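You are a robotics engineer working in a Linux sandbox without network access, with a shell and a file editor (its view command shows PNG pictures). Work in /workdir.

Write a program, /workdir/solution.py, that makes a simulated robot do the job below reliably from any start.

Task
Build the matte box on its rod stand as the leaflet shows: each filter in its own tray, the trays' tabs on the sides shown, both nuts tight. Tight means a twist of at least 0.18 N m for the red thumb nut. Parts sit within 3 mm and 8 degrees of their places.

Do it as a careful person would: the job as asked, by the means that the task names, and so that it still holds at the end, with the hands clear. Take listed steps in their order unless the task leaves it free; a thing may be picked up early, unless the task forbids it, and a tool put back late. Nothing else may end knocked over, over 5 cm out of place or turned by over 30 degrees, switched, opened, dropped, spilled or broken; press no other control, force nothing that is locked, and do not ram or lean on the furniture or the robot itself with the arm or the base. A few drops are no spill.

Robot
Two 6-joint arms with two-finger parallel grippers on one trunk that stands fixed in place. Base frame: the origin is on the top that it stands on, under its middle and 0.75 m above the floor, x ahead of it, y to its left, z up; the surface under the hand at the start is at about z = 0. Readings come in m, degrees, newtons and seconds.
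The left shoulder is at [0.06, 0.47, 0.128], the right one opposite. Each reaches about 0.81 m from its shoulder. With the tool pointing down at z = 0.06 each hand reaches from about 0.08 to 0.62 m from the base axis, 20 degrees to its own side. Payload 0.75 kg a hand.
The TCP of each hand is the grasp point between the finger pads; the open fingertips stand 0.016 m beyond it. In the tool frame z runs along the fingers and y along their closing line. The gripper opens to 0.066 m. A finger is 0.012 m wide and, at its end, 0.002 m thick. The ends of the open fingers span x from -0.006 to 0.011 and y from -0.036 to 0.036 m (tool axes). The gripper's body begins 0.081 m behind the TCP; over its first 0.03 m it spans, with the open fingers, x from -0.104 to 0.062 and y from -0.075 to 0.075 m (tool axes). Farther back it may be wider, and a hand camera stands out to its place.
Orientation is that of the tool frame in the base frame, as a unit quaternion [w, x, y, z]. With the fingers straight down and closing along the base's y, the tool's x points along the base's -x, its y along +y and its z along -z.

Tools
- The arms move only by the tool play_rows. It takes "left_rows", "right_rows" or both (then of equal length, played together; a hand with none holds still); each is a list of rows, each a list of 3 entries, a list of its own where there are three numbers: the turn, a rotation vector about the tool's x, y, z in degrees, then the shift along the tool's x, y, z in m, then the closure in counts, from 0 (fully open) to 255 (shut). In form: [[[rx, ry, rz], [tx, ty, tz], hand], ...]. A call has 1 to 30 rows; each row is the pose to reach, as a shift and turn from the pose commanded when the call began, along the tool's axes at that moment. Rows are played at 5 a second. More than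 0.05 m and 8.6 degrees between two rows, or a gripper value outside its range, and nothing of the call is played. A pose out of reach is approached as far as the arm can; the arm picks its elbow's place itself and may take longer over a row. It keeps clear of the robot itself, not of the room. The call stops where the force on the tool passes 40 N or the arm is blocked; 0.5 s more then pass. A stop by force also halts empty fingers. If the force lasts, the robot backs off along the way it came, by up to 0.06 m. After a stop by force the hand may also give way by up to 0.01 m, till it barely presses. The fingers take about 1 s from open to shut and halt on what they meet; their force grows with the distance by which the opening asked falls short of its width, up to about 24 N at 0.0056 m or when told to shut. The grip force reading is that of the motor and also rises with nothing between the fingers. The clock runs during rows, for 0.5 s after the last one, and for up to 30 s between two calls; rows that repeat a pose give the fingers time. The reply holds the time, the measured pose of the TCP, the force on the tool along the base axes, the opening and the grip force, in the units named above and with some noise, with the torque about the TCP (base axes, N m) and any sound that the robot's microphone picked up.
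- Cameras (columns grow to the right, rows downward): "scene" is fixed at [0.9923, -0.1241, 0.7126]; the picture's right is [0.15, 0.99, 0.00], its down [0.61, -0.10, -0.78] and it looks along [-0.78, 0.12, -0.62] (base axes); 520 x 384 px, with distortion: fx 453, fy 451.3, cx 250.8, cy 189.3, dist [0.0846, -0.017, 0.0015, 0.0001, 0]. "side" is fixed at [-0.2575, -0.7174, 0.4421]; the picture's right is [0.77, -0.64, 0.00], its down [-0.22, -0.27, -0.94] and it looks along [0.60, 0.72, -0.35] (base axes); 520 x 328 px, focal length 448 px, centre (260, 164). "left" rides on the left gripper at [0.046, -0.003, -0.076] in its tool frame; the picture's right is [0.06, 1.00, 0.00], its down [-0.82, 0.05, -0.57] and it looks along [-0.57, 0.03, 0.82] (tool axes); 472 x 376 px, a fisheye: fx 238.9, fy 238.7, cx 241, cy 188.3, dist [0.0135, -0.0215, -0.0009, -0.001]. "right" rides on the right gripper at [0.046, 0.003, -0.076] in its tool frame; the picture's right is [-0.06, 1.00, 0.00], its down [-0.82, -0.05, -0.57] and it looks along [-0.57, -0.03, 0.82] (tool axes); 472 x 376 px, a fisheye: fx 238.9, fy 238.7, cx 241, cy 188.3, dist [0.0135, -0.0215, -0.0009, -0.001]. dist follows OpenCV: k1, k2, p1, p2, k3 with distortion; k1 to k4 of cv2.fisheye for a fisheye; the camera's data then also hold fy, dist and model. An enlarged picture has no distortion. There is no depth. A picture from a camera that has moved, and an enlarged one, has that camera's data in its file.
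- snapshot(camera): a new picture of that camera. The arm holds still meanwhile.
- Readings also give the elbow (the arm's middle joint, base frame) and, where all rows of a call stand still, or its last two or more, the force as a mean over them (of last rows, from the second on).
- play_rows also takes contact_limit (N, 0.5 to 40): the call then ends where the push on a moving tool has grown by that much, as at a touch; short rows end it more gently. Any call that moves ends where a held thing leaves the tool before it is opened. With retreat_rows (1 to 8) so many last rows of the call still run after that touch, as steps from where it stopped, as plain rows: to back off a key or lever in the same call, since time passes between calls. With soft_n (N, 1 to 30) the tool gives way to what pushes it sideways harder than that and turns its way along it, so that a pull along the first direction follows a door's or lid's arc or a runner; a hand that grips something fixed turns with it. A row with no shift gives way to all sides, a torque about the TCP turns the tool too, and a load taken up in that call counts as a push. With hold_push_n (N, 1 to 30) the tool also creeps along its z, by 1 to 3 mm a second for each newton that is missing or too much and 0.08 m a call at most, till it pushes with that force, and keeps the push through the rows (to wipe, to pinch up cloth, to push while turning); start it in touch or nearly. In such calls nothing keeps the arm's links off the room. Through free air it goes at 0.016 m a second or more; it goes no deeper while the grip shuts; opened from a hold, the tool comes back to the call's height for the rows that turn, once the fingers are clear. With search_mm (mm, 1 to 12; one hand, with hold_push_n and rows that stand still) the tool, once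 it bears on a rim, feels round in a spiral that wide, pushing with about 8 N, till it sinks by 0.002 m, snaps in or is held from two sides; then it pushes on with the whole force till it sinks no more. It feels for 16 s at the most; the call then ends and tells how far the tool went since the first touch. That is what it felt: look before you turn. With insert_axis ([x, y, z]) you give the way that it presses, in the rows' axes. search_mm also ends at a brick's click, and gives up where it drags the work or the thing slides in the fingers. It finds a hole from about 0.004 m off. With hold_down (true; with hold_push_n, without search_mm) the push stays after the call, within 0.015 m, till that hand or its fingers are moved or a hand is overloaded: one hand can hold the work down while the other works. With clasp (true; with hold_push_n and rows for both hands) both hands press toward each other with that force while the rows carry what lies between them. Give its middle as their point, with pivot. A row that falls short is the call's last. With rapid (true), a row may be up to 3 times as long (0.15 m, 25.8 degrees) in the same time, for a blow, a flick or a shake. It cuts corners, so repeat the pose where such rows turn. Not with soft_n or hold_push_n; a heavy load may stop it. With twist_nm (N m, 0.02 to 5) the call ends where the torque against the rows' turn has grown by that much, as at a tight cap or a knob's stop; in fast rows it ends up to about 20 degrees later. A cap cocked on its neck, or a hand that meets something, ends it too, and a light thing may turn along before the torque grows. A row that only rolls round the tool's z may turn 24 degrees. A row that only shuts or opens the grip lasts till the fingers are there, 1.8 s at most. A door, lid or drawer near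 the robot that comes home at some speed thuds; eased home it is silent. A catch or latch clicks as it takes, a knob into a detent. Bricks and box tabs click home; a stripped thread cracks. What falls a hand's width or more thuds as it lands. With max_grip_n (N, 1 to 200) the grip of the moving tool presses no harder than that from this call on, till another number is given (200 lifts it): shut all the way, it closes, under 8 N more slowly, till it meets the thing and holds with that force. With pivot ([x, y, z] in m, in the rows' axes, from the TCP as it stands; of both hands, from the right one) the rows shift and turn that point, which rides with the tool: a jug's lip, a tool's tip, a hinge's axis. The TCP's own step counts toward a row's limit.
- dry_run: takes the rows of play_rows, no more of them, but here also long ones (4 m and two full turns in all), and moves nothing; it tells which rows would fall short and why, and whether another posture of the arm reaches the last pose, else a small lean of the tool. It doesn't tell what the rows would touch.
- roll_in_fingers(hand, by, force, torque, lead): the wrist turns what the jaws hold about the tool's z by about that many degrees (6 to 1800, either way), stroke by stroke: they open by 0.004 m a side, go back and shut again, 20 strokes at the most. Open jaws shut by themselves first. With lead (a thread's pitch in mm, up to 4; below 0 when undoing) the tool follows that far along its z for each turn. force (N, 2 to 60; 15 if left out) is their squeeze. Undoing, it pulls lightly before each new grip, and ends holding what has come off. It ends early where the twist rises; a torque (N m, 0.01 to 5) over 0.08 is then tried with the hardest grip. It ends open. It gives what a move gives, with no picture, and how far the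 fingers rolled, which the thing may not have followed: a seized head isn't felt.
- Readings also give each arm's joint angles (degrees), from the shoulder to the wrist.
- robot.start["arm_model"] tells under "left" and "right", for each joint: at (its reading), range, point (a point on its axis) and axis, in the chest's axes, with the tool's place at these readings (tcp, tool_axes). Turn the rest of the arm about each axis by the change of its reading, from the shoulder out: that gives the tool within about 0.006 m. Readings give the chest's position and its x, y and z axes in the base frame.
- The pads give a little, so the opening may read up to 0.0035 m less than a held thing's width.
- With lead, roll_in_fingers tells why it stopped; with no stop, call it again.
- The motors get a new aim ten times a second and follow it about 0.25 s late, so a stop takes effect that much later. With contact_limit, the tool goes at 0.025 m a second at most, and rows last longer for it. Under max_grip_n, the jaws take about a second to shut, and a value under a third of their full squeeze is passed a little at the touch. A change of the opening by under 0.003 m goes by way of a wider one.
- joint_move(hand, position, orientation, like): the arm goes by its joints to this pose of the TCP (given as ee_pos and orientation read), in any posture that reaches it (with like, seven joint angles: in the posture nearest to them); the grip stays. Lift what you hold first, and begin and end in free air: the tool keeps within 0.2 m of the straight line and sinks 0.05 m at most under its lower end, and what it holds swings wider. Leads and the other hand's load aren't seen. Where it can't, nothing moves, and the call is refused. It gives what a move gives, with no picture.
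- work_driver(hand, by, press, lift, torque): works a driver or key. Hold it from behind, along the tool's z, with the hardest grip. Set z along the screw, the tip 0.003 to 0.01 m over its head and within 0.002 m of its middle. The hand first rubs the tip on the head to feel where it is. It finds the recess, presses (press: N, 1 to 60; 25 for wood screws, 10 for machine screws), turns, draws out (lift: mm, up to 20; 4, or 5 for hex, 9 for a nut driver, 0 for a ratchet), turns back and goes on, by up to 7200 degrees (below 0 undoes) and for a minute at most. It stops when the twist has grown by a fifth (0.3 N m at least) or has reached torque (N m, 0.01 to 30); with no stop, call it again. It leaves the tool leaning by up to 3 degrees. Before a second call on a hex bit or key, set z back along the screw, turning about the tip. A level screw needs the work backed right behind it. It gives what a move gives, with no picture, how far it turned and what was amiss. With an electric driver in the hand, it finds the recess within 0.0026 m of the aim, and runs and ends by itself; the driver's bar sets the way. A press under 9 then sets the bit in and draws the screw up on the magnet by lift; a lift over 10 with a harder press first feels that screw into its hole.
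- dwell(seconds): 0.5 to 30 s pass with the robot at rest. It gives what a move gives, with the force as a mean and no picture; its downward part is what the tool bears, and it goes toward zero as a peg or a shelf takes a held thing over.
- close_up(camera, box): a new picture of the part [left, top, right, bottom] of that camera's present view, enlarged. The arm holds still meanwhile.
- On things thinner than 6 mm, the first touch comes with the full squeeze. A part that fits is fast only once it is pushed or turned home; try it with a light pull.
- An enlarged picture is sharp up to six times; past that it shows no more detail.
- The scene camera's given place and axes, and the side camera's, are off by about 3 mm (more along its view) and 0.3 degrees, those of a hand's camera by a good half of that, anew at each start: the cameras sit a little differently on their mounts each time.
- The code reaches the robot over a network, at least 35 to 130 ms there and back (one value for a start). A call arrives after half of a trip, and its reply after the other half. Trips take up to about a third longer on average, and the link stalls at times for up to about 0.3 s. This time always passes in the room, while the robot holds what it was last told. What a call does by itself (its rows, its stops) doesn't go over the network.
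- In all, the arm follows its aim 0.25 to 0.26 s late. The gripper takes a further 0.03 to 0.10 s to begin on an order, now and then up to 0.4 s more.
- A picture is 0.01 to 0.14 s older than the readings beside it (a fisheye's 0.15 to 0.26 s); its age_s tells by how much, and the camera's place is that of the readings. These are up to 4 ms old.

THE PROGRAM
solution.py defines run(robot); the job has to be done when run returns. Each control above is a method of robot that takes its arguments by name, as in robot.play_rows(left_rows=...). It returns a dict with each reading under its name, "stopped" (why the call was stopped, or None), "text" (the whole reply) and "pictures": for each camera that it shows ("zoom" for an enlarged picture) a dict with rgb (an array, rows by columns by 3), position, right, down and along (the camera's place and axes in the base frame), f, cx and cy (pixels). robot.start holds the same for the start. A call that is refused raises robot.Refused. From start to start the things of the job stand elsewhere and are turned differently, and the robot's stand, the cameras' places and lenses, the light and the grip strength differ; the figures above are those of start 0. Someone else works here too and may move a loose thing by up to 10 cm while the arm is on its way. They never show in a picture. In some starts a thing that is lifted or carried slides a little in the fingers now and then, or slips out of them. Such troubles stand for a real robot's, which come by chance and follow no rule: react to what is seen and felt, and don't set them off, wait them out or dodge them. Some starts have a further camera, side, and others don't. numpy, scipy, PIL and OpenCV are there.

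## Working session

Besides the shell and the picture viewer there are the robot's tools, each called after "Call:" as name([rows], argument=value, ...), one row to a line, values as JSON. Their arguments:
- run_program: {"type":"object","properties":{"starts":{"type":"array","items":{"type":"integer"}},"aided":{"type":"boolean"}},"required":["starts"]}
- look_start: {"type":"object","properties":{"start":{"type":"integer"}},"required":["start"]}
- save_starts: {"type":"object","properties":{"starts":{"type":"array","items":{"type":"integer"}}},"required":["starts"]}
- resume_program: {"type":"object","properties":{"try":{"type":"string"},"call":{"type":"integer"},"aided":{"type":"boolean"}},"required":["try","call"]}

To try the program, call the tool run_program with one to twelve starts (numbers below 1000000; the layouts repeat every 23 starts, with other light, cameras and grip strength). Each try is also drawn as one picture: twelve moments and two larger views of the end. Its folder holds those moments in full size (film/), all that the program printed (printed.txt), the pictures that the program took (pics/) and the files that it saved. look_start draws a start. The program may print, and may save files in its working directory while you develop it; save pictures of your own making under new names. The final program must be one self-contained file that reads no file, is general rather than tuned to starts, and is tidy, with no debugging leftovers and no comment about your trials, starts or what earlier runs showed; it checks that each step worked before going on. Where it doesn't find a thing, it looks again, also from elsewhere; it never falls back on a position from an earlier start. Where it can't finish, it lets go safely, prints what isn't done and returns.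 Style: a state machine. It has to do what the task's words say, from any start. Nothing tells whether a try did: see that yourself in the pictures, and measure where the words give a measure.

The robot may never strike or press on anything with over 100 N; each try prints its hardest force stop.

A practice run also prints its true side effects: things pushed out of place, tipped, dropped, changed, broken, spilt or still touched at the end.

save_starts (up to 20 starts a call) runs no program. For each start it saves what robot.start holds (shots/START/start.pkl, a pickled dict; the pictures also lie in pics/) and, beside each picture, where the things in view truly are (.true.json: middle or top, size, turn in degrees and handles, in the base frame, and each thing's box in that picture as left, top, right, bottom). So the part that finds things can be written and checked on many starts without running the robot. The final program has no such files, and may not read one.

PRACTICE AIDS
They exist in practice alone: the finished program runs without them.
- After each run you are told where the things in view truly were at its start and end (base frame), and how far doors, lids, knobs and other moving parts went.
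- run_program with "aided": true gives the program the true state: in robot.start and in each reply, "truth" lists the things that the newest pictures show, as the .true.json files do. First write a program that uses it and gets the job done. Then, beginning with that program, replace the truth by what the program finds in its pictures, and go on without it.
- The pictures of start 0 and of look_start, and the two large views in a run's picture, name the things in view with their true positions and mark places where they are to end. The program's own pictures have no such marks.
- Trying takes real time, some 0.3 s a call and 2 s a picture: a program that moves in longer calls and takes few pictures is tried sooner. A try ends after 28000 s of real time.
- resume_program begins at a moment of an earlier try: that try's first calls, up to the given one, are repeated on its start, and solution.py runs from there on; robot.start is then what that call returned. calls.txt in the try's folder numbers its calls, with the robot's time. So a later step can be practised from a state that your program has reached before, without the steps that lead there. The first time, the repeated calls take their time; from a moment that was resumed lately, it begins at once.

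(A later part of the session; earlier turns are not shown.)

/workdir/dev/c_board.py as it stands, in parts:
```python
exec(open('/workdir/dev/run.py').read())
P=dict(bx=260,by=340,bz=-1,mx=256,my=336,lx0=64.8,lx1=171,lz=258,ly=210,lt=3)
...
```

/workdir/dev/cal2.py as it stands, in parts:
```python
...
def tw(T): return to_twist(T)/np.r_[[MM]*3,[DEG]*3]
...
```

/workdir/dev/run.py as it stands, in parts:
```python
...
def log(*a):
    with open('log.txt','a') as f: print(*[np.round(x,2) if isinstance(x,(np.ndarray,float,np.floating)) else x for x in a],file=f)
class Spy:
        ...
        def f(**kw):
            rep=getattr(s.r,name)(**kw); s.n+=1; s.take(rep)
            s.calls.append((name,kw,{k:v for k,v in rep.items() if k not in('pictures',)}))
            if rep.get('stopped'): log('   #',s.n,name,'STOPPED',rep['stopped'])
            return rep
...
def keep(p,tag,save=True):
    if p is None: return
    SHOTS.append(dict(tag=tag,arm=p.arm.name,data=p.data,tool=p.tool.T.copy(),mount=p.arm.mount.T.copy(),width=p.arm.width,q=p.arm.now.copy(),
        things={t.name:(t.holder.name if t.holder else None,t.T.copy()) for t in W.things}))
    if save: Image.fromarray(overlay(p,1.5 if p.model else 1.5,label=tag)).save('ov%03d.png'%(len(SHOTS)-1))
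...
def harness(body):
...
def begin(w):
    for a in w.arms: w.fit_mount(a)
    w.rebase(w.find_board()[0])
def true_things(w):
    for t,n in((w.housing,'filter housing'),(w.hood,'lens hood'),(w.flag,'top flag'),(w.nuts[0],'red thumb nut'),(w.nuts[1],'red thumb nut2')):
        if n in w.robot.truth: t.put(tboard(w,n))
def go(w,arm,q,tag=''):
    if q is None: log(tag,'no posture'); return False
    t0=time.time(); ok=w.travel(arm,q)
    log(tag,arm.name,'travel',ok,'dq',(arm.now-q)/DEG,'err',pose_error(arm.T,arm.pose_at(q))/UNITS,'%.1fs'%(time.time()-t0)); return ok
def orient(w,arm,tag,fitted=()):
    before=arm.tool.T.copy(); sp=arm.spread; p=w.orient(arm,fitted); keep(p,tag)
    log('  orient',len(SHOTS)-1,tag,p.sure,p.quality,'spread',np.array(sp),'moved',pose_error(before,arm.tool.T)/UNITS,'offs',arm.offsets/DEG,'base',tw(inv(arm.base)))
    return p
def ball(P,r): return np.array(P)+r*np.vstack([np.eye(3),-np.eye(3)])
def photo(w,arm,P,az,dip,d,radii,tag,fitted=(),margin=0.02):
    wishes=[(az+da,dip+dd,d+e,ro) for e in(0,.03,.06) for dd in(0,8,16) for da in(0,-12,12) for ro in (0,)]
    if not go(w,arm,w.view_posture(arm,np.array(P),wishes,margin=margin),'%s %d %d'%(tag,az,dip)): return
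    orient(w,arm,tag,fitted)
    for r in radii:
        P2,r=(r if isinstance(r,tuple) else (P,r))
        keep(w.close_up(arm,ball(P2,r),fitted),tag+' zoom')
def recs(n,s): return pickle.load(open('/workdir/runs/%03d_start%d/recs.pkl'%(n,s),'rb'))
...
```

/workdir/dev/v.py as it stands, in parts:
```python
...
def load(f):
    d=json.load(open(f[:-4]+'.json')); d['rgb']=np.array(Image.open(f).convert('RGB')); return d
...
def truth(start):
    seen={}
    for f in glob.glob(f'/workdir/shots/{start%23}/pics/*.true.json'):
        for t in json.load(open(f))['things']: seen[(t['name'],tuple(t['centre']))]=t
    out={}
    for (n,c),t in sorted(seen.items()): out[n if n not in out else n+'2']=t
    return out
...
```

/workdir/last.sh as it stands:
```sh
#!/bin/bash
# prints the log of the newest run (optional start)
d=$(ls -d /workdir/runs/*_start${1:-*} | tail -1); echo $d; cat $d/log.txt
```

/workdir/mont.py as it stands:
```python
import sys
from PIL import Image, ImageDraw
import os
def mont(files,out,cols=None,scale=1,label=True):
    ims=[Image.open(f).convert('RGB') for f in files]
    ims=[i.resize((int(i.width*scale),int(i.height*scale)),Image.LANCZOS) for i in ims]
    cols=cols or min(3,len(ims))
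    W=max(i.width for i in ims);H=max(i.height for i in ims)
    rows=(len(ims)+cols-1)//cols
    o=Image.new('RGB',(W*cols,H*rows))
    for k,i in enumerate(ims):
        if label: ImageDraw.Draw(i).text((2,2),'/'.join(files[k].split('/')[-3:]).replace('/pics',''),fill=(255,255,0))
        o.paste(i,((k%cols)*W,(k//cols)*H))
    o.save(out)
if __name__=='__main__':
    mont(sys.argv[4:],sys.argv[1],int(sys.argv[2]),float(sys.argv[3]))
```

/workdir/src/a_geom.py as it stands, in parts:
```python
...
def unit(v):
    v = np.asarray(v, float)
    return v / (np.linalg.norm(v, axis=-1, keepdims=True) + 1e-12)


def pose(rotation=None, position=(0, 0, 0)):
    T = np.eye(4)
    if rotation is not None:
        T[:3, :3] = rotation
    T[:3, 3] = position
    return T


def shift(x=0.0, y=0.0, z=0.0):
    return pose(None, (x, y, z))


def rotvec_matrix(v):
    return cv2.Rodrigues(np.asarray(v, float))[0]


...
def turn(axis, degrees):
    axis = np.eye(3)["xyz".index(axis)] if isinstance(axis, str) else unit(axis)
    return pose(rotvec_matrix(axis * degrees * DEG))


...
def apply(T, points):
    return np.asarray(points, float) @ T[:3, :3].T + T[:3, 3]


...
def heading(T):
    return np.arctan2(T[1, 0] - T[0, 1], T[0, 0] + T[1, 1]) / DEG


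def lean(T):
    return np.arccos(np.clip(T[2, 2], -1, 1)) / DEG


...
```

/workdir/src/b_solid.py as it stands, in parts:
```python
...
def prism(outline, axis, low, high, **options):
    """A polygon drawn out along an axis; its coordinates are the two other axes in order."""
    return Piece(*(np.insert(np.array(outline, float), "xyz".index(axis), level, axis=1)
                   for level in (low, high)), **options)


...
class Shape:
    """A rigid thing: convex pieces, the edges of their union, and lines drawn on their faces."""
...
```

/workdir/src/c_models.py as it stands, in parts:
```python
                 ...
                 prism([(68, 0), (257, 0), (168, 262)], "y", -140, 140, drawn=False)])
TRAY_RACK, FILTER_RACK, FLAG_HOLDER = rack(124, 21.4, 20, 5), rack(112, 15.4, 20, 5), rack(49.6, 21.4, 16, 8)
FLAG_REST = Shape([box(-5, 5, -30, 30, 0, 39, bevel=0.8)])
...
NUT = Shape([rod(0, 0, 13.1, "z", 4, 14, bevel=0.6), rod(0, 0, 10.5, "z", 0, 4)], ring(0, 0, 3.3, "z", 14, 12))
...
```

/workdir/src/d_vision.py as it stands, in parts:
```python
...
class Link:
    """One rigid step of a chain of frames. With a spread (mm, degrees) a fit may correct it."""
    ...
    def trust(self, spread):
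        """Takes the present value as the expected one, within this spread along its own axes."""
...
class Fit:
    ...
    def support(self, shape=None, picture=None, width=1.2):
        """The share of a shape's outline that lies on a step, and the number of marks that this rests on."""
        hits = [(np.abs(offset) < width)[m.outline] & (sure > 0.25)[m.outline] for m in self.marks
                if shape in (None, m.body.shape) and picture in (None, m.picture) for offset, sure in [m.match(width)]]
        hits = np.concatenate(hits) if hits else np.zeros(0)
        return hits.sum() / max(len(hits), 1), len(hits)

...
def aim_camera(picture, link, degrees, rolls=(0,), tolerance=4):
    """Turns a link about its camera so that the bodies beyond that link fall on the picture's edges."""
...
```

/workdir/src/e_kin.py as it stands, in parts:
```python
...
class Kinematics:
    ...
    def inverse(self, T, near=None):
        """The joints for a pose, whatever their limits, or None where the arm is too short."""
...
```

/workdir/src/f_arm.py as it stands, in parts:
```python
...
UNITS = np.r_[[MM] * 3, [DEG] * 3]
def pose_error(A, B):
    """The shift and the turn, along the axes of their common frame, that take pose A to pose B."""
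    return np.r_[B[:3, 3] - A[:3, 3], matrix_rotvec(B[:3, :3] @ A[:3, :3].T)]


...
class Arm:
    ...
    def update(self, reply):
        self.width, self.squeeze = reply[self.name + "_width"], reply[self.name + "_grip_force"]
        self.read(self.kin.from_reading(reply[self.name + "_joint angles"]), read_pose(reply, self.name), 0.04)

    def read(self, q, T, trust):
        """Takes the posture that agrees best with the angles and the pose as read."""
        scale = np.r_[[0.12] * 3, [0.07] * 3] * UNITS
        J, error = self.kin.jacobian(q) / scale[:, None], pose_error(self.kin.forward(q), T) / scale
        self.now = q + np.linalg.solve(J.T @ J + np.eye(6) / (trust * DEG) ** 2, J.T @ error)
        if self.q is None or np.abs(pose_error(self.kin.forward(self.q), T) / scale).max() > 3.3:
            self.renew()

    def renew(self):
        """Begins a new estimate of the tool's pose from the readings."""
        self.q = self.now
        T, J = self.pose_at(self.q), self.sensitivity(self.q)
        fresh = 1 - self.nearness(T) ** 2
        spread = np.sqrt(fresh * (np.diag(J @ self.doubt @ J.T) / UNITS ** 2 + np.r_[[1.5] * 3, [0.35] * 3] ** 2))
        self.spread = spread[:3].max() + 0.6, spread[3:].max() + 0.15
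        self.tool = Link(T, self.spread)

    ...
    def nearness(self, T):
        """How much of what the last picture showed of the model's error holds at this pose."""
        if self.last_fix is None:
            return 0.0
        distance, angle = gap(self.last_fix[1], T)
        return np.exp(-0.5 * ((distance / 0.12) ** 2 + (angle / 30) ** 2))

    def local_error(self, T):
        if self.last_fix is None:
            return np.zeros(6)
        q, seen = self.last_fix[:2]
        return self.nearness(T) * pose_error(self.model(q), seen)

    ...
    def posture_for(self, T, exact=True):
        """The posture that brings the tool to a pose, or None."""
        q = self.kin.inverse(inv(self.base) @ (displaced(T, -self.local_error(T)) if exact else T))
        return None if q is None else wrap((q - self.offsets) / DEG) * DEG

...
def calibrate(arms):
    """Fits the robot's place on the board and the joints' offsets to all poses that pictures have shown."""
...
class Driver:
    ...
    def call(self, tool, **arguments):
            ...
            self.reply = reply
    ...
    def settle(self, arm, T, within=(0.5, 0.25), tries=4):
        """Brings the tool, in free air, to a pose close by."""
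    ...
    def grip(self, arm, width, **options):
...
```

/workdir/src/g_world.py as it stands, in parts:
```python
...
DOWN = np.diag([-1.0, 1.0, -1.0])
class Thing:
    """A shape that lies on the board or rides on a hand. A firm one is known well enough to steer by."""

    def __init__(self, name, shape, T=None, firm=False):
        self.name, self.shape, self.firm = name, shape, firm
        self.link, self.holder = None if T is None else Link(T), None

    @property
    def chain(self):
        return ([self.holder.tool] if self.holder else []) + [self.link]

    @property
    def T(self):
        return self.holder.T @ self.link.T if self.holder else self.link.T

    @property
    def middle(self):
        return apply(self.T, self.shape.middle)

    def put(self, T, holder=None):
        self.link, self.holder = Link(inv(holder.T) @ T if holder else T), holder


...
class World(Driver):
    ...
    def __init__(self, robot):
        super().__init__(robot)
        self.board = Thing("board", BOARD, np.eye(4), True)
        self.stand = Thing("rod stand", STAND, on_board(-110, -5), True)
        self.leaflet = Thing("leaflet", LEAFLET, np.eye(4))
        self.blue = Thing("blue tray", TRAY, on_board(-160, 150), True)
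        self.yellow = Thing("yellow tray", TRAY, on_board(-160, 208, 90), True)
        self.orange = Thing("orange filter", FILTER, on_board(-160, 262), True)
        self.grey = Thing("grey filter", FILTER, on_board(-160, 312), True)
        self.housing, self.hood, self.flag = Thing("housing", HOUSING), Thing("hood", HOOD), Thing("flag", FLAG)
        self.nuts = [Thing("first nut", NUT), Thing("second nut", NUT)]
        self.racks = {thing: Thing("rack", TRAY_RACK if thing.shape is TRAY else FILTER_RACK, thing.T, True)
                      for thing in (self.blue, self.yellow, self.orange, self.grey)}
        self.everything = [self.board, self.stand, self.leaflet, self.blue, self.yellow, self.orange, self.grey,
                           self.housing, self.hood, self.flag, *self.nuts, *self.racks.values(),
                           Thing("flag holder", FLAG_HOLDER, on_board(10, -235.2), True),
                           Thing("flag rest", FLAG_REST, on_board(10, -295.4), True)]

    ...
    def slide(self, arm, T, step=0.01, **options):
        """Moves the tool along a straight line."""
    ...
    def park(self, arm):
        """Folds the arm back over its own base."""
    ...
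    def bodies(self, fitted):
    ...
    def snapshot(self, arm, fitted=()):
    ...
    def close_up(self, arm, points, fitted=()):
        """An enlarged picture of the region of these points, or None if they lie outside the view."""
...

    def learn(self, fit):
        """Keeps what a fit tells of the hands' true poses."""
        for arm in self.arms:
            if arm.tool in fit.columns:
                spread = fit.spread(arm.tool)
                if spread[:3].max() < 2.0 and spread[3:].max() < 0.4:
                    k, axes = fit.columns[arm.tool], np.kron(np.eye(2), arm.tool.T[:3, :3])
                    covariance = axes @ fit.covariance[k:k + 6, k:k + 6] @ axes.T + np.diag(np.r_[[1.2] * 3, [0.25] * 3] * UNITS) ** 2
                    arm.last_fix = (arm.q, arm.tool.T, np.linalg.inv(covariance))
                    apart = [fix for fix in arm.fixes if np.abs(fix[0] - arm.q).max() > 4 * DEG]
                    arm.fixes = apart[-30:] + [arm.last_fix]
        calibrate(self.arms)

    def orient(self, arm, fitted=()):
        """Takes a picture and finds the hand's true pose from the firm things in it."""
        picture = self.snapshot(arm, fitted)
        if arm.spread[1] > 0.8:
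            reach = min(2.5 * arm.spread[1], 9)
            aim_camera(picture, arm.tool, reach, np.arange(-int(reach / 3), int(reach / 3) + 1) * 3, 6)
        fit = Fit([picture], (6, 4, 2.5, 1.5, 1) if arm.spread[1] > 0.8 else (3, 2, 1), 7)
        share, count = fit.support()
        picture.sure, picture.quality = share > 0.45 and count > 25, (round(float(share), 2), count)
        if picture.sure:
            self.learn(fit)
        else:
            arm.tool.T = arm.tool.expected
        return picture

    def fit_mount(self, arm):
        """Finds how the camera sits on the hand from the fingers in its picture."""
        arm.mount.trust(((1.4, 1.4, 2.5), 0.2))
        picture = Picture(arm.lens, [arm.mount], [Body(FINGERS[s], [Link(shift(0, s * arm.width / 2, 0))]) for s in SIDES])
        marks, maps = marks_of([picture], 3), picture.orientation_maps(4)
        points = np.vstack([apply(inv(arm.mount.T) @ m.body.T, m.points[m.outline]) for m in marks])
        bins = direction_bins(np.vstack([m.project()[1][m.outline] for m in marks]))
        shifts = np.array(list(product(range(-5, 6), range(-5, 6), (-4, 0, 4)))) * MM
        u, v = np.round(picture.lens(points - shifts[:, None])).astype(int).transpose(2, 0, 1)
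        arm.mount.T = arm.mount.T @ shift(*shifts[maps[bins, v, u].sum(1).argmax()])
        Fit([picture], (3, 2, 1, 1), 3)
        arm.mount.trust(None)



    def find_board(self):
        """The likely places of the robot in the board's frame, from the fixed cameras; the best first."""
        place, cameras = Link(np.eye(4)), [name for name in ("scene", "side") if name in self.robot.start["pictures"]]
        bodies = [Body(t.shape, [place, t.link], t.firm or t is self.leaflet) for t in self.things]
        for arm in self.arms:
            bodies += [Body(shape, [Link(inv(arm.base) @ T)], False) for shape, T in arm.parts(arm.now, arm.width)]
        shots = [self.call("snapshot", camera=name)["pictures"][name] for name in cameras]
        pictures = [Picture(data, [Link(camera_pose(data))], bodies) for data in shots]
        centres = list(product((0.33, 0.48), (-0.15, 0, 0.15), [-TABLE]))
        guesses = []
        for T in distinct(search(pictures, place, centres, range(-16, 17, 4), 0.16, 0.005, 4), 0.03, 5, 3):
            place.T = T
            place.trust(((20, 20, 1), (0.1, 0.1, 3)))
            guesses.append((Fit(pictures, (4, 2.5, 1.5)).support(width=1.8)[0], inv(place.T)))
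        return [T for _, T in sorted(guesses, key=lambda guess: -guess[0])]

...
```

View /workdir/view/a.png

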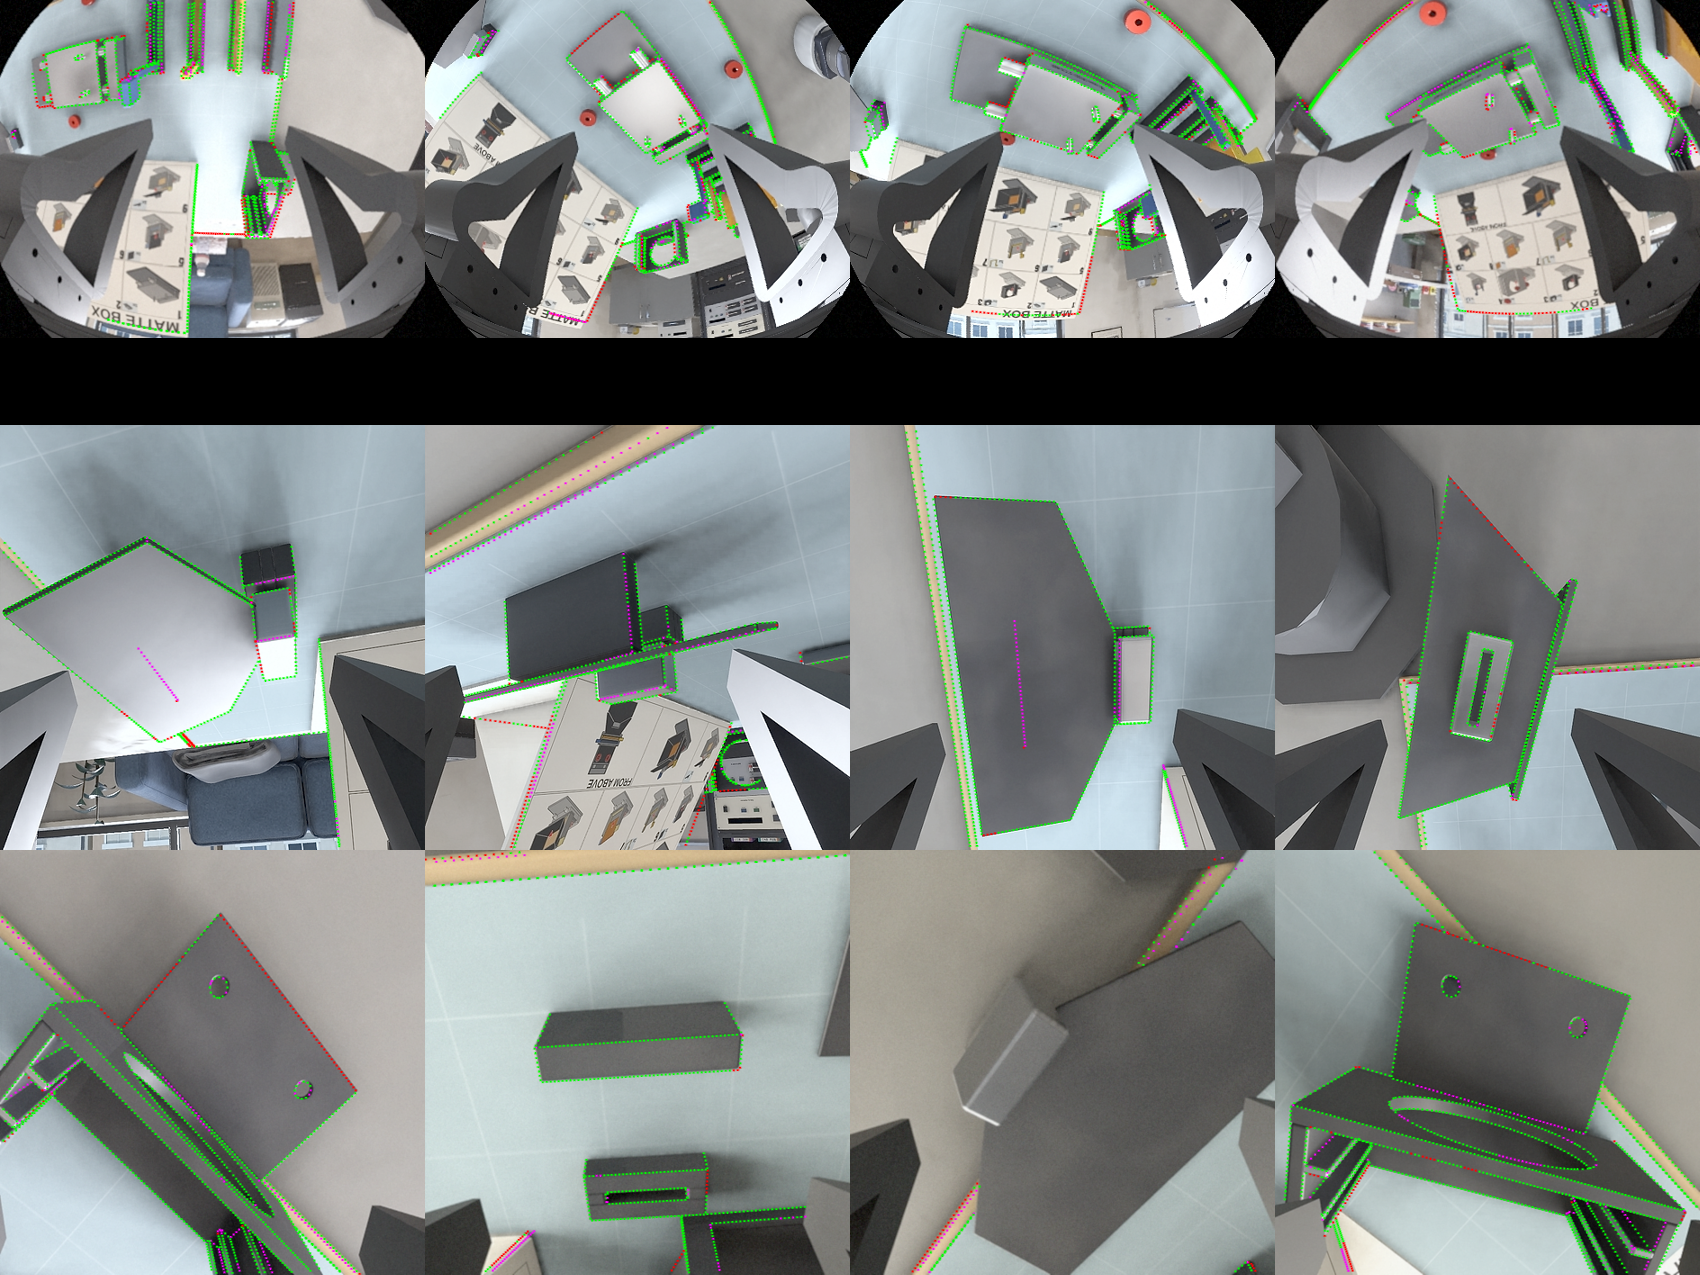

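```bash
cd /workdir && python3 - <<'EOF'
s=open('/workdir/src/c_models.py').read()
a=s.index('BOARD = '); b=s.index('TRAY_RACK, FILTER_RACK')
s=s[:a]+'''BOARD = Shape([box(-260, 260, -340, 340, -11, -1, bevel=2), box(-255, 255, -335, 335, -1, 0)])
LEAFLET = Shape([prism([(64.3, 0), (66.5, 0), (199, 264), (197, 265)], "y", -210, 210),
                 prism([(68, 0), (257, 0), (190, 245)], "y", -140, 140, drawn=False)])
'''+s[b:]
open('/workdir/src/c_models.py','w').write(s)

s=open('/workdir/src/f_arm.py').read()
old=s[s.index('        fresh = 1 - self.nearness(T) ** 2'):s.index('    @property\n    def T(self):\n        return self.pose_at')]
new='''        kept = self.nearness(T) ** 2
        variance = np.diag(J @ self.doubt @ J.T) / UNITS ** 2 + np.r_[[2.0] * 3, [0.4] * 3] ** 2
        spread = np.sqrt((1 - kept) * variance + kept * (self.last_fix[2] ** 2 if kept else 0))
        self.spread = spread[:3].max() + 0.6, spread[3:].max() + 0.15
        self.tool = Link(T, self.spread)

'''
s=s.replace(old,new)
s=s.replace('''        q, seen = self.last_fix[:2]
''','''        q, seen, _ = self.last_fix
''')
open('/workdir/src/f_arm.py','w').write(s)

s=open('/workdir/src/g_world.py').read()
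s=s.replace('Thing("leaflet", LEAFLET, np.eye(4))','Thing("leaflet", LEAFLET, np.eye(4), True)').replace('t.firm or t is self.leaflet','t.firm')
a=s.index('    def learn(self, fit):'); b=s.index('    def fit_mount')
s=s[:a]+'''    def learn(self, fit):
        """Keeps what a fit tells of the hands' true poses."""
        for arm in self.arms:
            if arm.tool in fit.columns:
                spread = fit.spread(arm.tool)
                arm.last_fix = (arm.q, arm.tool.T, spread)
                if spread[:3].max() < 1.6 and spread[3:].max() < 0.3:
                    k, axes = fit.columns[arm.tool], np.kron(np.eye(2), arm.tool.T[:3, :3])
                    covariance = axes @ fit.covariance[k:k + 6, k:k + 6] @ axes.T + np.diag(np.r_[[1.5] * 3, [0.3] * 3] * UNITS) ** 2
                    apart = [fix for fix in arm.fixes if np.abs(fix[0] - arm.q).max() > 4 * DEG]
                    arm.fixes = apart[-30:] + [(arm.q, arm.tool.T, np.linalg.inv(covariance))]
        calibrate(self.arms)

    def orient(self, arm):
        """Takes a picture and finds the hand's true pose from the firm things in it."""
        picture, tool = self.snapshot(arm), arm.tool
        best = (0.0, 0, None, tool.T)
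        for reach in (0, 2.5, 8) if arm.spread[1] < 1 else (8, 0):
            tool.T = tool.expected
            if reach:
                tool.trust((max(arm.spread[0], 2 * reach), max(arm.spread[1], reach / 2)))
                aim_camera(picture, tool, reach, np.arange(-int(reach / 3), int(reach / 3) + 1) * 3, 6 if reach > 3 else 3)
            fit = Fit([picture], (6, 4, 2.5, 1.5, 1) if reach > 3 else (4, 2.5, 1.5, 1), 7)
            if fit.support()[0] > best[0] + 0.03:
                best = (*fit.support(), fit, tool.T)
            if best[0] > 0.7:
                break
        share, count, fit, T = best
        picture.sure, picture.quality = share > 0.58 and count > 25, (round(float(share), 2), count)
        tool.T = T if picture.sure else tool.expected
        if picture.sure:
            self.learn(fit)
        return picture

'''+s[b:]
open('/workdir/src/g_world.py','w').write(s)
s=open('/workdir/dev/run.py').read()
s=s.replace("p=w.orient(arm,fitted)","p=w.orient(arm)")
s+='''
def show(w,arm,tag=''):
    r=w.reply; n=arm.name
    log('  ',tag,'#',w.robot.n,'T',tw(arm.T)[:3],'w %.1f'%(arm.width*1000),'g',arm.squeeze,'F',r.get(n+'_mean force',r[n+'_ft_force']),'M',r[n+'_wrist_torque'],'t',r.get('time'))
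def text(w): 
    t=w.reply['text']; log('   TEXT',' | '.join(l for l in t.split('\\n') if not l.startswith(('left_','right_','chest','time'))))
PINCH=np.array([4.2,0,13])*MM
def grasp(point,closing,approach):
    z,y=unit(approach),unit(closing); R=np.c_[np.cross(y,z),y,z]
    return pose(R,np.array(point)*MM-R@PINCH)
def locate(w,arm,thing,spread,tag='loc'):
    p=orient(w,arm,tag); T0=thing.T.copy()
    z=w.close_up(arm,apply(thing.T,thing.shape.points),[thing]); p.bodies=w.bodies([thing]); thing.link.trust(spread)
    Fit([p],(4,2.5,1.5),5); f=Fit([p,z],(10,6,3,1.5,1),7); w.learn(f); keep(z,tag+' zoom')
    log('  locate',thing.name,f.support(thing.shape),'moved',pose_error(T0,thing.T)/UNITS,'sd',f.spread(thing.link))
    thing.link.trust(None)
'''
open('/workdir/dev/run.py','w').write(s)
EOF
cat > solution.py <<'EOF'
exec(open('/workdir/dev/run.py').read())
def body(w):
    begin(w); true_things(w)
    L,R=w.arms
    S=np.array([-0.11,0.03,0.03])
    orient(w,L,'start'); w.park(L)
    photo(w,R,S,60,60,.3,[],'stand')
    nut=max(w.nuts,key=lambda n:n.middle[0]); nut.put(shift(*nut.T[:3,3]))
    G=turn('z',60)@pose(DOWN,(0,0,0.021))   # tcp on the axis, tips at z=5
    go(w,R,R.posture_for(nut.T@G@shift(0,0,-0.04)),'pre')
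    locate(w,R,nut,((3,3,.3),.1))
    w.slide(R,nut.T@G@shift(0,0,-0.012)); w.settle(R,nut.T@G@shift(0,0,-0.012),(0.8,0.4),3); show(w,R,'above')
    w.slide(R,nut.T@G); log(pose_error(R.T,nut.T@G)/UNITS); show(w,R,'at')
    w.grip(R,0); show(w,R,'gripped'); nut.put(nut.T,R)
    w.slide(R,shift(0,0,.06)@R.T); show(w,R,'lifted')
    locate(w,R,nut,(2,3),'held'); log('in hand',tw(nut.link.T))
    stud=np.array([-0.138,0.0453,0.061])
    goal=lambda dz: shift(*stud)@shift(0,0,dz)@turn('z',heading(nut.T))@inv(nut.link.T)
    go(w,R,R.posture_for(goal(0.02)),'stud')
    photo(w,L,stud,-45,35,.2,[],'obs')
    w.slide(R,goal(0.004))
    for k in range(3):
        pr=orient(w,R,'own'); pl=orient(w,L,'obs')
        zs=[w.close_up(a,ball(stud+(0,0,0.005),0.02),[nut]) for a in(R,L)]
        for p in(pr,pl): p.bodies=w.bodies([nut])
        nut.link.trust((1.5,(2,2,.1))); f=Fit([pr,pl]+zs,(8,5,3,1.5,1),6); w.learn(f)
        for z in zs: keep(z,'align zoom')
        log('nut vs stud',(nut.T[:3,3]-stud)/MM,'tilt',lean(nut.T),f.support(NUT),'in hand',tw(nut.link.T)); nut.link.trust(None)
        if np.linalg.norm((nut.T[:3,3]-stud)[:2])<0.0005: break
        w.settle(R,goal(0.004),(0.6,0.4),3)
    for dz in(0,-0.003,-0.006):
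        w.slide(R,goal(dz),step=0.003,rest=False); show(w,R,'down'); log((nut.T[:3,3]-stud)/MM); text(w)
    keep(w.close_up(L,ball(stud,0.025),[nut]),'down zoom')
    for k in range(4):
        w.call('roll_in_fingers',hand='right',by=360,lead=1.0,force=15,torque=0.25); show(w,R,'rolled'); text(w); log(w.robot.truth.get('red thumb nut'),w.robot.truth.get('red thumb nut2'))
        keep(w.close_up(L,ball(stud,0.025),[]),'roll zoom')
run=harness(body)
EOF
```

```text
(no output)
```

Call:
run_program(starts=[0], aided=true)

```text
start 0: the program ran to its end; ended at 282 s after 57 calls; force stops 0; side effects: matte nut1 is still touched; picture: runs/018_start0/film.png
truly, at the start (base frame, m): filter housing middle [0.484, 0.279, 0.064], turned -92.0 degrees; blue filter tray middle [0.256, 0.08, 0.076], turned -90.0 degrees; yellow filter tray middle [0.234, 0.138, 0.076], turned 90.0 degrees; grey square filter middle [0.245, 0.242, 0.061], turned -90.0 degrees; orange square filter middle [0.245, 0.192, 0.061], turned -90.0 degrees; lens hood middle [0.156, -0.339, 0.072], turned -105.0 degrees; top flag middle [0.415, -0.342, 0.035], turned -90.0 degrees; red thumb nut middle [0.385, -0.092, 0.018], turned -67.0 degrees; red thumb nut middle [0.169, -0.033, 0.018], turned 107.0 degrees; rod stand middle [0.295, -0.075, 0.042], turned -90.0 degrees; matte box kit board middle [0.405, -0.07, 0.024], turned -90.0 degrees; matte box leaflet middle [0.566, -0.07, 0.144], turned -90.0 degrees
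truly, at the end (base frame, m): filter housing middle [0.484, 0.279, 0.064], turned -92.0 degrees; blue filter tray middle [0.256, 0.08, 0.076], turned -90.0 degrees; yellow filter tray middle [0.234, 0.138, 0.076], turned 90.0 degrees; grey square filter middle [0.245, 0.242, 0.061], turned -90.0 degrees; orange square filter middle [0.245, 0.192, 0.061], turned -90.0 degrees; lens hood middle [0.156, -0.339, 0.072], turned -105.0 degrees; top flag middle [0.415, -0.341, 0.035], turned -90.0 degrees; red thumb nut middle [0.267, -0.025, 0.067], turned 12.0 degrees; red thumb nut middle [0.169, -0.033, 0.018], turned 107.0 degrees; rod stand middle [0.295, -0.075, 0.042], turned -90.0 degrees; matte box kit board middle [0.405, -0.07, 0.024], turned -90.0 degrees; matte box leaflet middle [0.566, -0.07, 0.144], turned -90.0 degrees
```

```bash
cd /workdir && ./last.sh 0 | cut -c1-420
```

```text
/workdir/runs/018_start0
  orient 0 start True (0.76, 284) spread [20.58  4.14] moved [13.47 -3.69  0.33 -1.95  2.84 -0.16] offs [ 1.22 -0.06 -0.1  -2.77  0.05  0.05] base [401.34 -60.9   10.93   0.    -0.     1.49]
stand 60 60 right travel True dq [-0.06  0.3  -0.36 -0.14  0.05 -0.28] err [-1.57 -0.92  0.09  0.09  0.16 -0.21] 3.2s
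  orient 1 stand True (0.73, 289) spread [20.35  4.74] moved [-0.46  1.48  3.52 -2.05  0.35 -3.14] offs [ 0.28  0.52 -1.23 -1.09  2.52  2.43] base [401.8  -63.56  10.28   0.03   0.01   2.34]
pre right travel True dq [ 0.06 -0.15  0.03  0.08 -0.    0.12] err [ 0.58 -0.54 -1.16 -0.14  0.03  0.08] 1.9s
  orient 2 loc True (0.78, 59) spread [5.14 0.7 ] moved [ 1.19 -0.4   1.81  0.12 -0.14  0.16] offs [ 0.28  0.52 -1.23 -1.09  2.52  2.43] base [401.8  -63.56  10.28   0.03   0.01   2.34]
  locate first nut (np.float64(0.9148936170212766), 141) moved [-0.5  -3.01  0.09  0.02 -0.02  0.  ] sd [0.17 0.27 0.29 0.1  0.1  0.1 ]
   above # 15 T [-17.55 -26.12  34.67] w 65.4 g 0.1 F [2.1, 0.3, -0.5] M [0.14, 0.01, -0.12] t 24.9
[-5.62  0.03 -9.33 -1.04  1.06  0.42]
   at # 16 T [-14.89 -25.04  30.42] w 65.0 g 0.1 F [4.6, -1.8, 7.3] M [0.18, 0.39, -0.08] t 26.5
   gripped # 17 T [-24.51 -21.82  24.8 ] w 24.7 g 23.9 F [0.58, -0.09, 4.39] M [0.07, 0.08, 0.01] t 28.3
   lifted # 18 T [-31.   -20.57  77.76] w 24.7 g 23.7 F [3.1, 4.0, -0.4] M [-0.07, 0.01, -0.02] t 30.8
  orient 4 held True (0.78, 72) spread [1.1  0.41] moved [ 1.03 -0.58 -0.42 -0.01 -0.17 -0.18] offs [ 0.56  0.71 -1.57 -1.3   3.24  2.79] base [400.09 -65.18  10.45   0.02  -0.02   1.97]
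  locate first nut (np.float64(0.96875), 128) moved [-3.9   3.53  0.01 -3.73  1.86  0.31] sd [0.06 0.06 0.08 0.19 0.25 0.63]
in hand [  -0.27   -0.14   24.85   88.84 -152.49   -3.42]
stud right travel True dq [ 1.1  -0.02  0.8   0.03 -0.11 -0.1 ] err [ 9.92 -1.11  4.08  0.56 -0.31 -1.18] 2.9s
obs -45 35 left travel True dq [ 0.06  0.28 -0.08 -0.2  -0.09  0.  ] err [ 0.04  0.69  1.74 -0.11 -0.21 -0.08] 5.2s
  orient 6 obs True (0.8, 257) spread [4.44 0.85] moved [-13.61  -6.09   8.15  -0.39  -1.43  -1.66] offs [-0.63  0.96 -1.56 -1.54 -0.4  -1.23] base [405.71 -70.61  10.34   0.03  -0.17   1.61]
  orient 7 own True (0.88, 255) spread [2.69 0.59] moved [-0.63 -2.58  0.05  0.58  0.46 -0.29] offs [-0.25  0.3  -0.84 -1.15  2.88  2.61] base [404.75 -70.52  10.01   0.05  -0.17   1.36]
  orient 8 obs True (0.82, 255) spread [1.03 0.28] moved [ 0.78  0.21 -0.65 -0.01 -0.12  0.01] offs [-0.77  0.79 -1.34 -1.4  -0.51 -1.06] base [404.88 -70.65  10.04   0.06  -0.16   1.34]
nut vs stud [-10.92  -2.48   3.23] tilt 0.7 (np.float64(0.748898678414097), 227) in hand [  -0.04   -0.11   24.46   88.73 -152.31   -3.94]
  orient 11 own True (0.88, 227) spread [0.86 0.24] moved [ 0.2   0.33 -1.21  0.12  0.01 -0.  ] offs [-0.21  0.24 -0.82 -1.26  2.75  2.69] base [405.39 -70.3   10.18   0.07  -0.16   1.38]
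  orient 12 obs True (0.78, 267) spread [0.78 0.21] moved [ 0.63 -0.41 -0.32  0.14  0.08 -0.  ] offs [-0.75  0.69 -1.22 -1.32 -0.6  -1.08] base [405.41 -70.3   10.16   0.06  -0.16   1.37]
nut vs stud [1.89 0.   3.38] tilt 1.25 (np.float64(0.7614678899082569), 218) in hand [   0.63   -0.36   24.29   88.9  -152.74   -6.03]
  orient 15 own True (0.86, 221) spread [0.75 0.23] moved [ 1.23 -0.25 -1.47 -0.01  0.1  -0.2 ] offs [-0.3   0.25 -0.81 -1.2   2.76  2.64] base [405.57 -70.6   10.16   0.07  -0.15   1.32]
  orient 16 obs True (0.82, 261) spread [0.78 0.21] moved [ 0.85 -0.19 -0.04  0.15  0.13 -0.06] offs [-0.73  0.76 -1.29 -1.33 -0.56 -1.03] base [405.46 -70.49  10.12   0.06  -0.16   1.34]
nut vs stud [ 0.48 -0.5   1.77] tilt 2.05 (np.float64(0.6929824561403509), 228) in hand [  -0.03   -0.18   25.24   89.25 -153.23   -3.  ]
   down # 46 T [-138.62   43.94   85.37] w 24.3 g 24.2 F [2.9, 7.11, 0.23] M [-0.11, -0.01, -0.07] t 63.1
[ 0.09 -0.19 -0.83]
   TEXT right joints allow a turn about the tool's z of: [170.0, -170.0]
   down # 47 T [-138.71   44.18   84.3 ] w 24.3 g 23.5 F [2.84, 6.44, 0.28] M [-0.11, 0.03, -0.1] t 64.2
[ 0.02  0.11 -1.91]
   TEXT right joints allow a turn about the tool's z of: [170.0, -170.0]
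   down # 48 T [-139.24   44.19   80.59] w 24.3 g 23.6 F [0.28, 1.96, 7.26] M [-0.18, -0.02, -0.06] t 65.6
[-0.55  0.23 -5.61]
   TEXT right joints allow a turn about the tool's z of: [170.0, -170.0]
   rolled # 50 T [-138.63   45.43   77.21] w 38.6 g 0.0 F [3.26, 6.41, 1.14] M [-0.08, 0.06, 0.06] t 109.8
   TEXT fingers rolled: 360.0 | strokes: 6
{'name': 'red thumb nut', 'centre': [0.267, -0.025, 0.069], 'size': [0.026, 0.026, 0.014], 'yaw': -69.0, 'tilt': 0, 'foot_top_z': [0.062, 0.076]} {'name': 'red thumb nut', 'centre': [0.169, -0.033, 0.018], 'size': [0.026, 0.026, 0.014], 'yaw': 107.0, 'tilt': 0, 'foot_top_z': [0.011, 0.025]}
   rolled # 52 T [-136.75   49.31   76.53] w 38.6 g 0.1 F [1.52, 3.71, 1.84] M [-0.06, 0.0, 0.04] t 164.6
   TEXT fingers rolled: 360.0 | strokes: 6
{'name': 'red thumb nut', 'centre': [0.267, -0.025, 0.068], 'size': [0.026, 0.026, 0.014], 'yaw': -66.0, 'tilt': 0, 'foot_top_z': [0.061, 0.075]} {'name': 'red thumb nut', 'centre': [0.169, -0.033, 0.018], 'size': [0.026, 0.026, 0.014], 'yaw': 107.0, 'tilt': 0, 'foot_top_z': [0.011, 0.025]}
   rolled # 54 T [-137.32   51.28   62.81] w 65.9 g 0.1 F [-2.37, -5.05, -1.5] M [0.07, -0.06, 0.05] t 258.7
   TEXT fingers rolled: 304.0 | strokes: 6
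{'name': 'red thumb nut', 'centre': [0.267, -0.025, 0.067], 'size': [0.026, 0.026, 0.014], 'yaw': -6.0, 'tilt': 0, 'foot_top_z': [0.06, 0.074]} {'name': 'red thumb nut', 'centre': [0.169, -0.033, 0.018], 'size': [0.026, 0.026, 0.014], 'yaw': 107.0, 'tilt': 0, 'foot_top_z': [0.011, 0.025]}
   # 56 roll_in_fingers STOPPED the grip shut on nothing
   rolled # 56 T [-143.77   53.26   62.44] w 31.4 g 13.8 F [0.5, 3.42, -1.08] M [-0.08, 0.2, 0.09] t 282.2
   TEXT fingers rolled: 0.0 | strokes: 0 | stopped: the grip shut on nothing
{'name': 'red thumb nut', 'centre': [0.267, -0.025, 0.067], 'size': [0.026, 0.026, 0.014], 'yaw': 12.0, 'tilt': 0, 'foot_top_z': [0.06, 0.074]} {'name': 'red thumb nut', 'centre': [0.169, -0.033, 0.018], 'size': [0.026, 0.026, 0.014], 'yaw': 107.0, 'tilt': 0, 'foot_top_z': [0.011, 0.025]}
END real 377 s, robot 282 s, calls 57
```

```bash
cd /workdir && d=runs/018_start0; python3 mont.py view/a.png 4 0.55 $d/ov002.png $d/ov003.png $d/ov004.png $d/ov005.png $d/ov015.png $d/ov016.png $d/ov017.png $d/ov018.png $d/ov019.png $d/ov020.png $d/ov021.png $d/ov022.png
```

```text
(no output)
```

View /workdir/view/a.png

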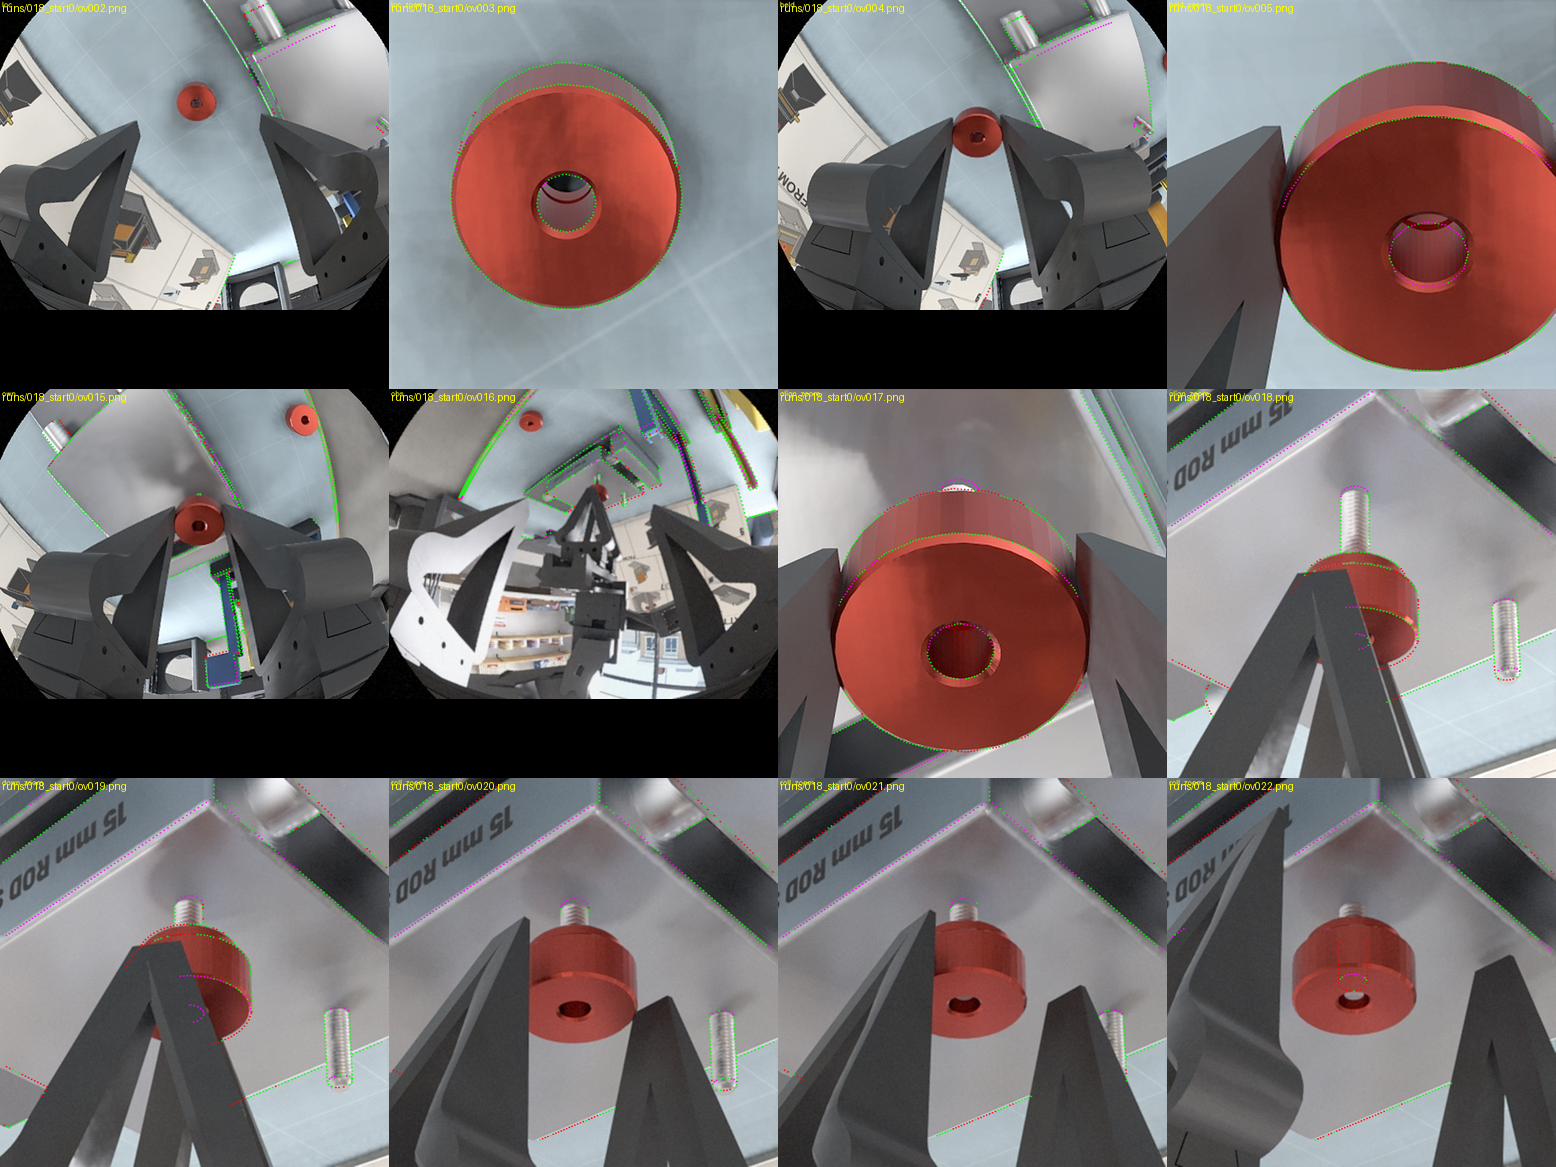

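```bash
cd /workdir
cat > dev/a_fric.py <<'EOF'
exec(open('/workdir/dev/run.py').read())
def aims(n,s):
    calls=recs(n,s)['calls']; st=pickle.load(open(f'/workdir/shots/{s}/start.pkl','rb'))
    A={h:Arm(h,st) for h in('left','right')}; cmd={}; out=[]
    for k,(name,kw,rep) in enumerate(calls):
        if 'left_width' not in rep: continue
        prev={h:A[h].now for h in A}
        for h in A: A[h].update(rep)
        if name=='joint_move':
            q=kw['orientation']; cmd[kw['hand']]=pose(Rotation.from_quat(q[1:]+q[:1]).as_matrix(),kw['position'])
        if name=='play_rows':
            for h in A:
                if h+'_rows' in kw and h in cmd:
                    Ts=[cmd[h]@pose(rotvec_matrix(np.array(r[0])*DEG),r[1]) for r in kw[h+'_rows']]; cmd[h]=Ts[-1]
                    qs=[A[h].kin.inverse(T,A[h].now) for T in Ts]
                    if any(q is None for q in qs): continue
                    out.append(dict(k=k+1,h=h,qs=np.array(qs),q=A[h].now,prev=prev[h],soft='soft_n' in kw,arm=A[h],t=rep['time']))
    return out
if __name__=='__main__':
  for c in aims(16,0):
    if c['soft'] and c['h']=='right':
        d=(c['q']-c['prev'])/DEG; lead=(c['qs'][-2]-c['qs'][-1])/DEG; r=(c['q']-c['qs'][-2]-c['arm'].sag(c['q']))/DEG
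        print(c['k'],' | '.join('%s %5.2f %5.2f'%('+' if l>.01 else '-' if l<-.01 else '0',x,y) for l,x,y in zip(lead,d,r)))
EOF
python3 dev/a_fric.py
```

```text
16 0  0.02  0.01 | - -0.15  0.69 | +  2.59 -0.23 | 0  0.05  0.06 | - -2.33 -0.08 | - -0.02  0.27
17 0  0.03  0.04 | - -0.03  0.76 | - -0.72  0.21 | - -0.06  0.25 | +  0.29 -0.27 | - -0.40 -0.04
18 - -0.04  0.22 | - -0.12  0.72 | +  0.90 -0.23 | 0 -0.02 -0.02 | - -0.30 -0.21 | +  0.29 -0.33
19 0  0.02  0.01 | 0 -0.03  0.11 | - -0.51  0.56 | 0  0.10  0.09 | +  0.21 -0.49 | 0  0.01 -0.16
20 - -0.12  0.32 | +  0.20 -0.48 | - -0.47  0.40 | -  0.00  0.35 | +  0.43 -0.24 | - -0.10  0.12
21 - -0.14  0.27 | +  0.06 -0.48 | +  0.21 -0.49 | - -0.23  0.19 | - -0.23  0.02 | - -0.22 -0.02
22 +  0.01 -0.19 | 0 -0.01  0.04 | - -0.05  0.45 | +  0.02 -0.40 | 0 -0.23 -0.35 | +  0.03 -0.42
23 0  0.02  0.04 | + -0.01 -0.53 | 0  0.02 -0.02 | +  0.34 -0.15 | +  0.33 -0.17 | +  0.30 -0.19
24 + -0.01 -0.30 | +  0.01 -0.98 | - -0.15  1.01 | - -0.34  0.18 | + -0.15 -0.48 | - -0.14  0.05
25 +  0.09 -0.31 | +  0.77 -0.60 | - -1.06  0.39 | +  0.20 -0.22 | +  0.87  0.16 | +  0.22 -0.12
26 0  0.04 -0.07 | - -0.00  0.75 | +  0.31 -0.66 | - -0.22  0.11 | - -0.79  0.13 | - -0.29  0.06
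27 0  0.02 -0.04 | - -0.03  0.96 | +  0.04 -0.77 | +  0.34 -0.16 | +  0.60  0.25 | +  0.02 -0.36
28 - -0.01  0.17 | - -0.27  0.94 | +  0.83 -0.50 | - -0.23  0.26 | - -1.34 -0.08 | +  0.18 -0.24
29 - -0.03  0.17 | 0 -0.04  0.37 | - -0.22  0.44 | +  0.11 -0.16 | +  0.64 -0.19 | -  0.00  0.19
30 +  0.03 -0.29 | - -0.42  0.83 | +  0.56 -0.26 | - -0.19  0.21 | - -0.23 -0.05 | - -0.10  0.12
31 0 -0.01 -0.09 | + -0.01 -0.39 | - -0.68  0.22 | +  0.40  0.01 | +  0.63  0.17 | + -0.01 -0.27
32 0  0.00 -0.09 | +  0.02 -0.47 | +  0.58 -0.49 | - -0.43  0.31 | - -0.63  0.23 | +  0.29 -0.02
33 0  0.01 -0.08 | +  0.01 -0.54 | - -0.09  0.50 | +  0.02 -0.29 | +  0.08 -0.11 | - -0.28  0.23
34 0 -0.00 -0.08 | + -0.01 -0.64 | - -0.01  0.72 | +  0.39 -0.00 | +  0.02 -0.30 | +  0.01 -0.16
35 0 -0.00 -0.08 | +  0.22 -0.51 | - -0.58  0.33 | - -0.59  0.11 | +  0.49  0.03 | + -0.00 -0.20
36 0  0.01 -0.07 | - -0.06  0.64 | +  0.47 -0.44 | +  0.52 -0.13 | - -0.57 -0.01 | +  0.00 -0.24
37 0 -0.00 -0.07 | -  0.03  0.71 | - -0.39  0.23 | - -0.14  0.38 | +  0.39 -0.15 | +  0.01 -0.27
38 - -0.27  0.12 | +  1.31 -0.85 | - -3.20  0.74 | -  0.03  0.44 | +  1.99 -0.18 | - -0.13 -0.01
39 +  0.04 -0.31 | +  0.65 -0.54 | - -0.77  0.33 | - -0.42  0.08 | 0  0.08  0.04 | +  0.08 -0.34
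40 0  0.01 -0.07 | - -0.13  0.63 | +  0.86 -0.03 | +  0.60 -0.10 | - -0.05  0.14 | 0  0.04 -0.14
41 0 -0.01 -0.08 | - -0.11  0.60 | - -0.69  0.68 | - -0.42  0.19 | 0 -0.12 -0.11 | 0 -0.00 -0.14
```

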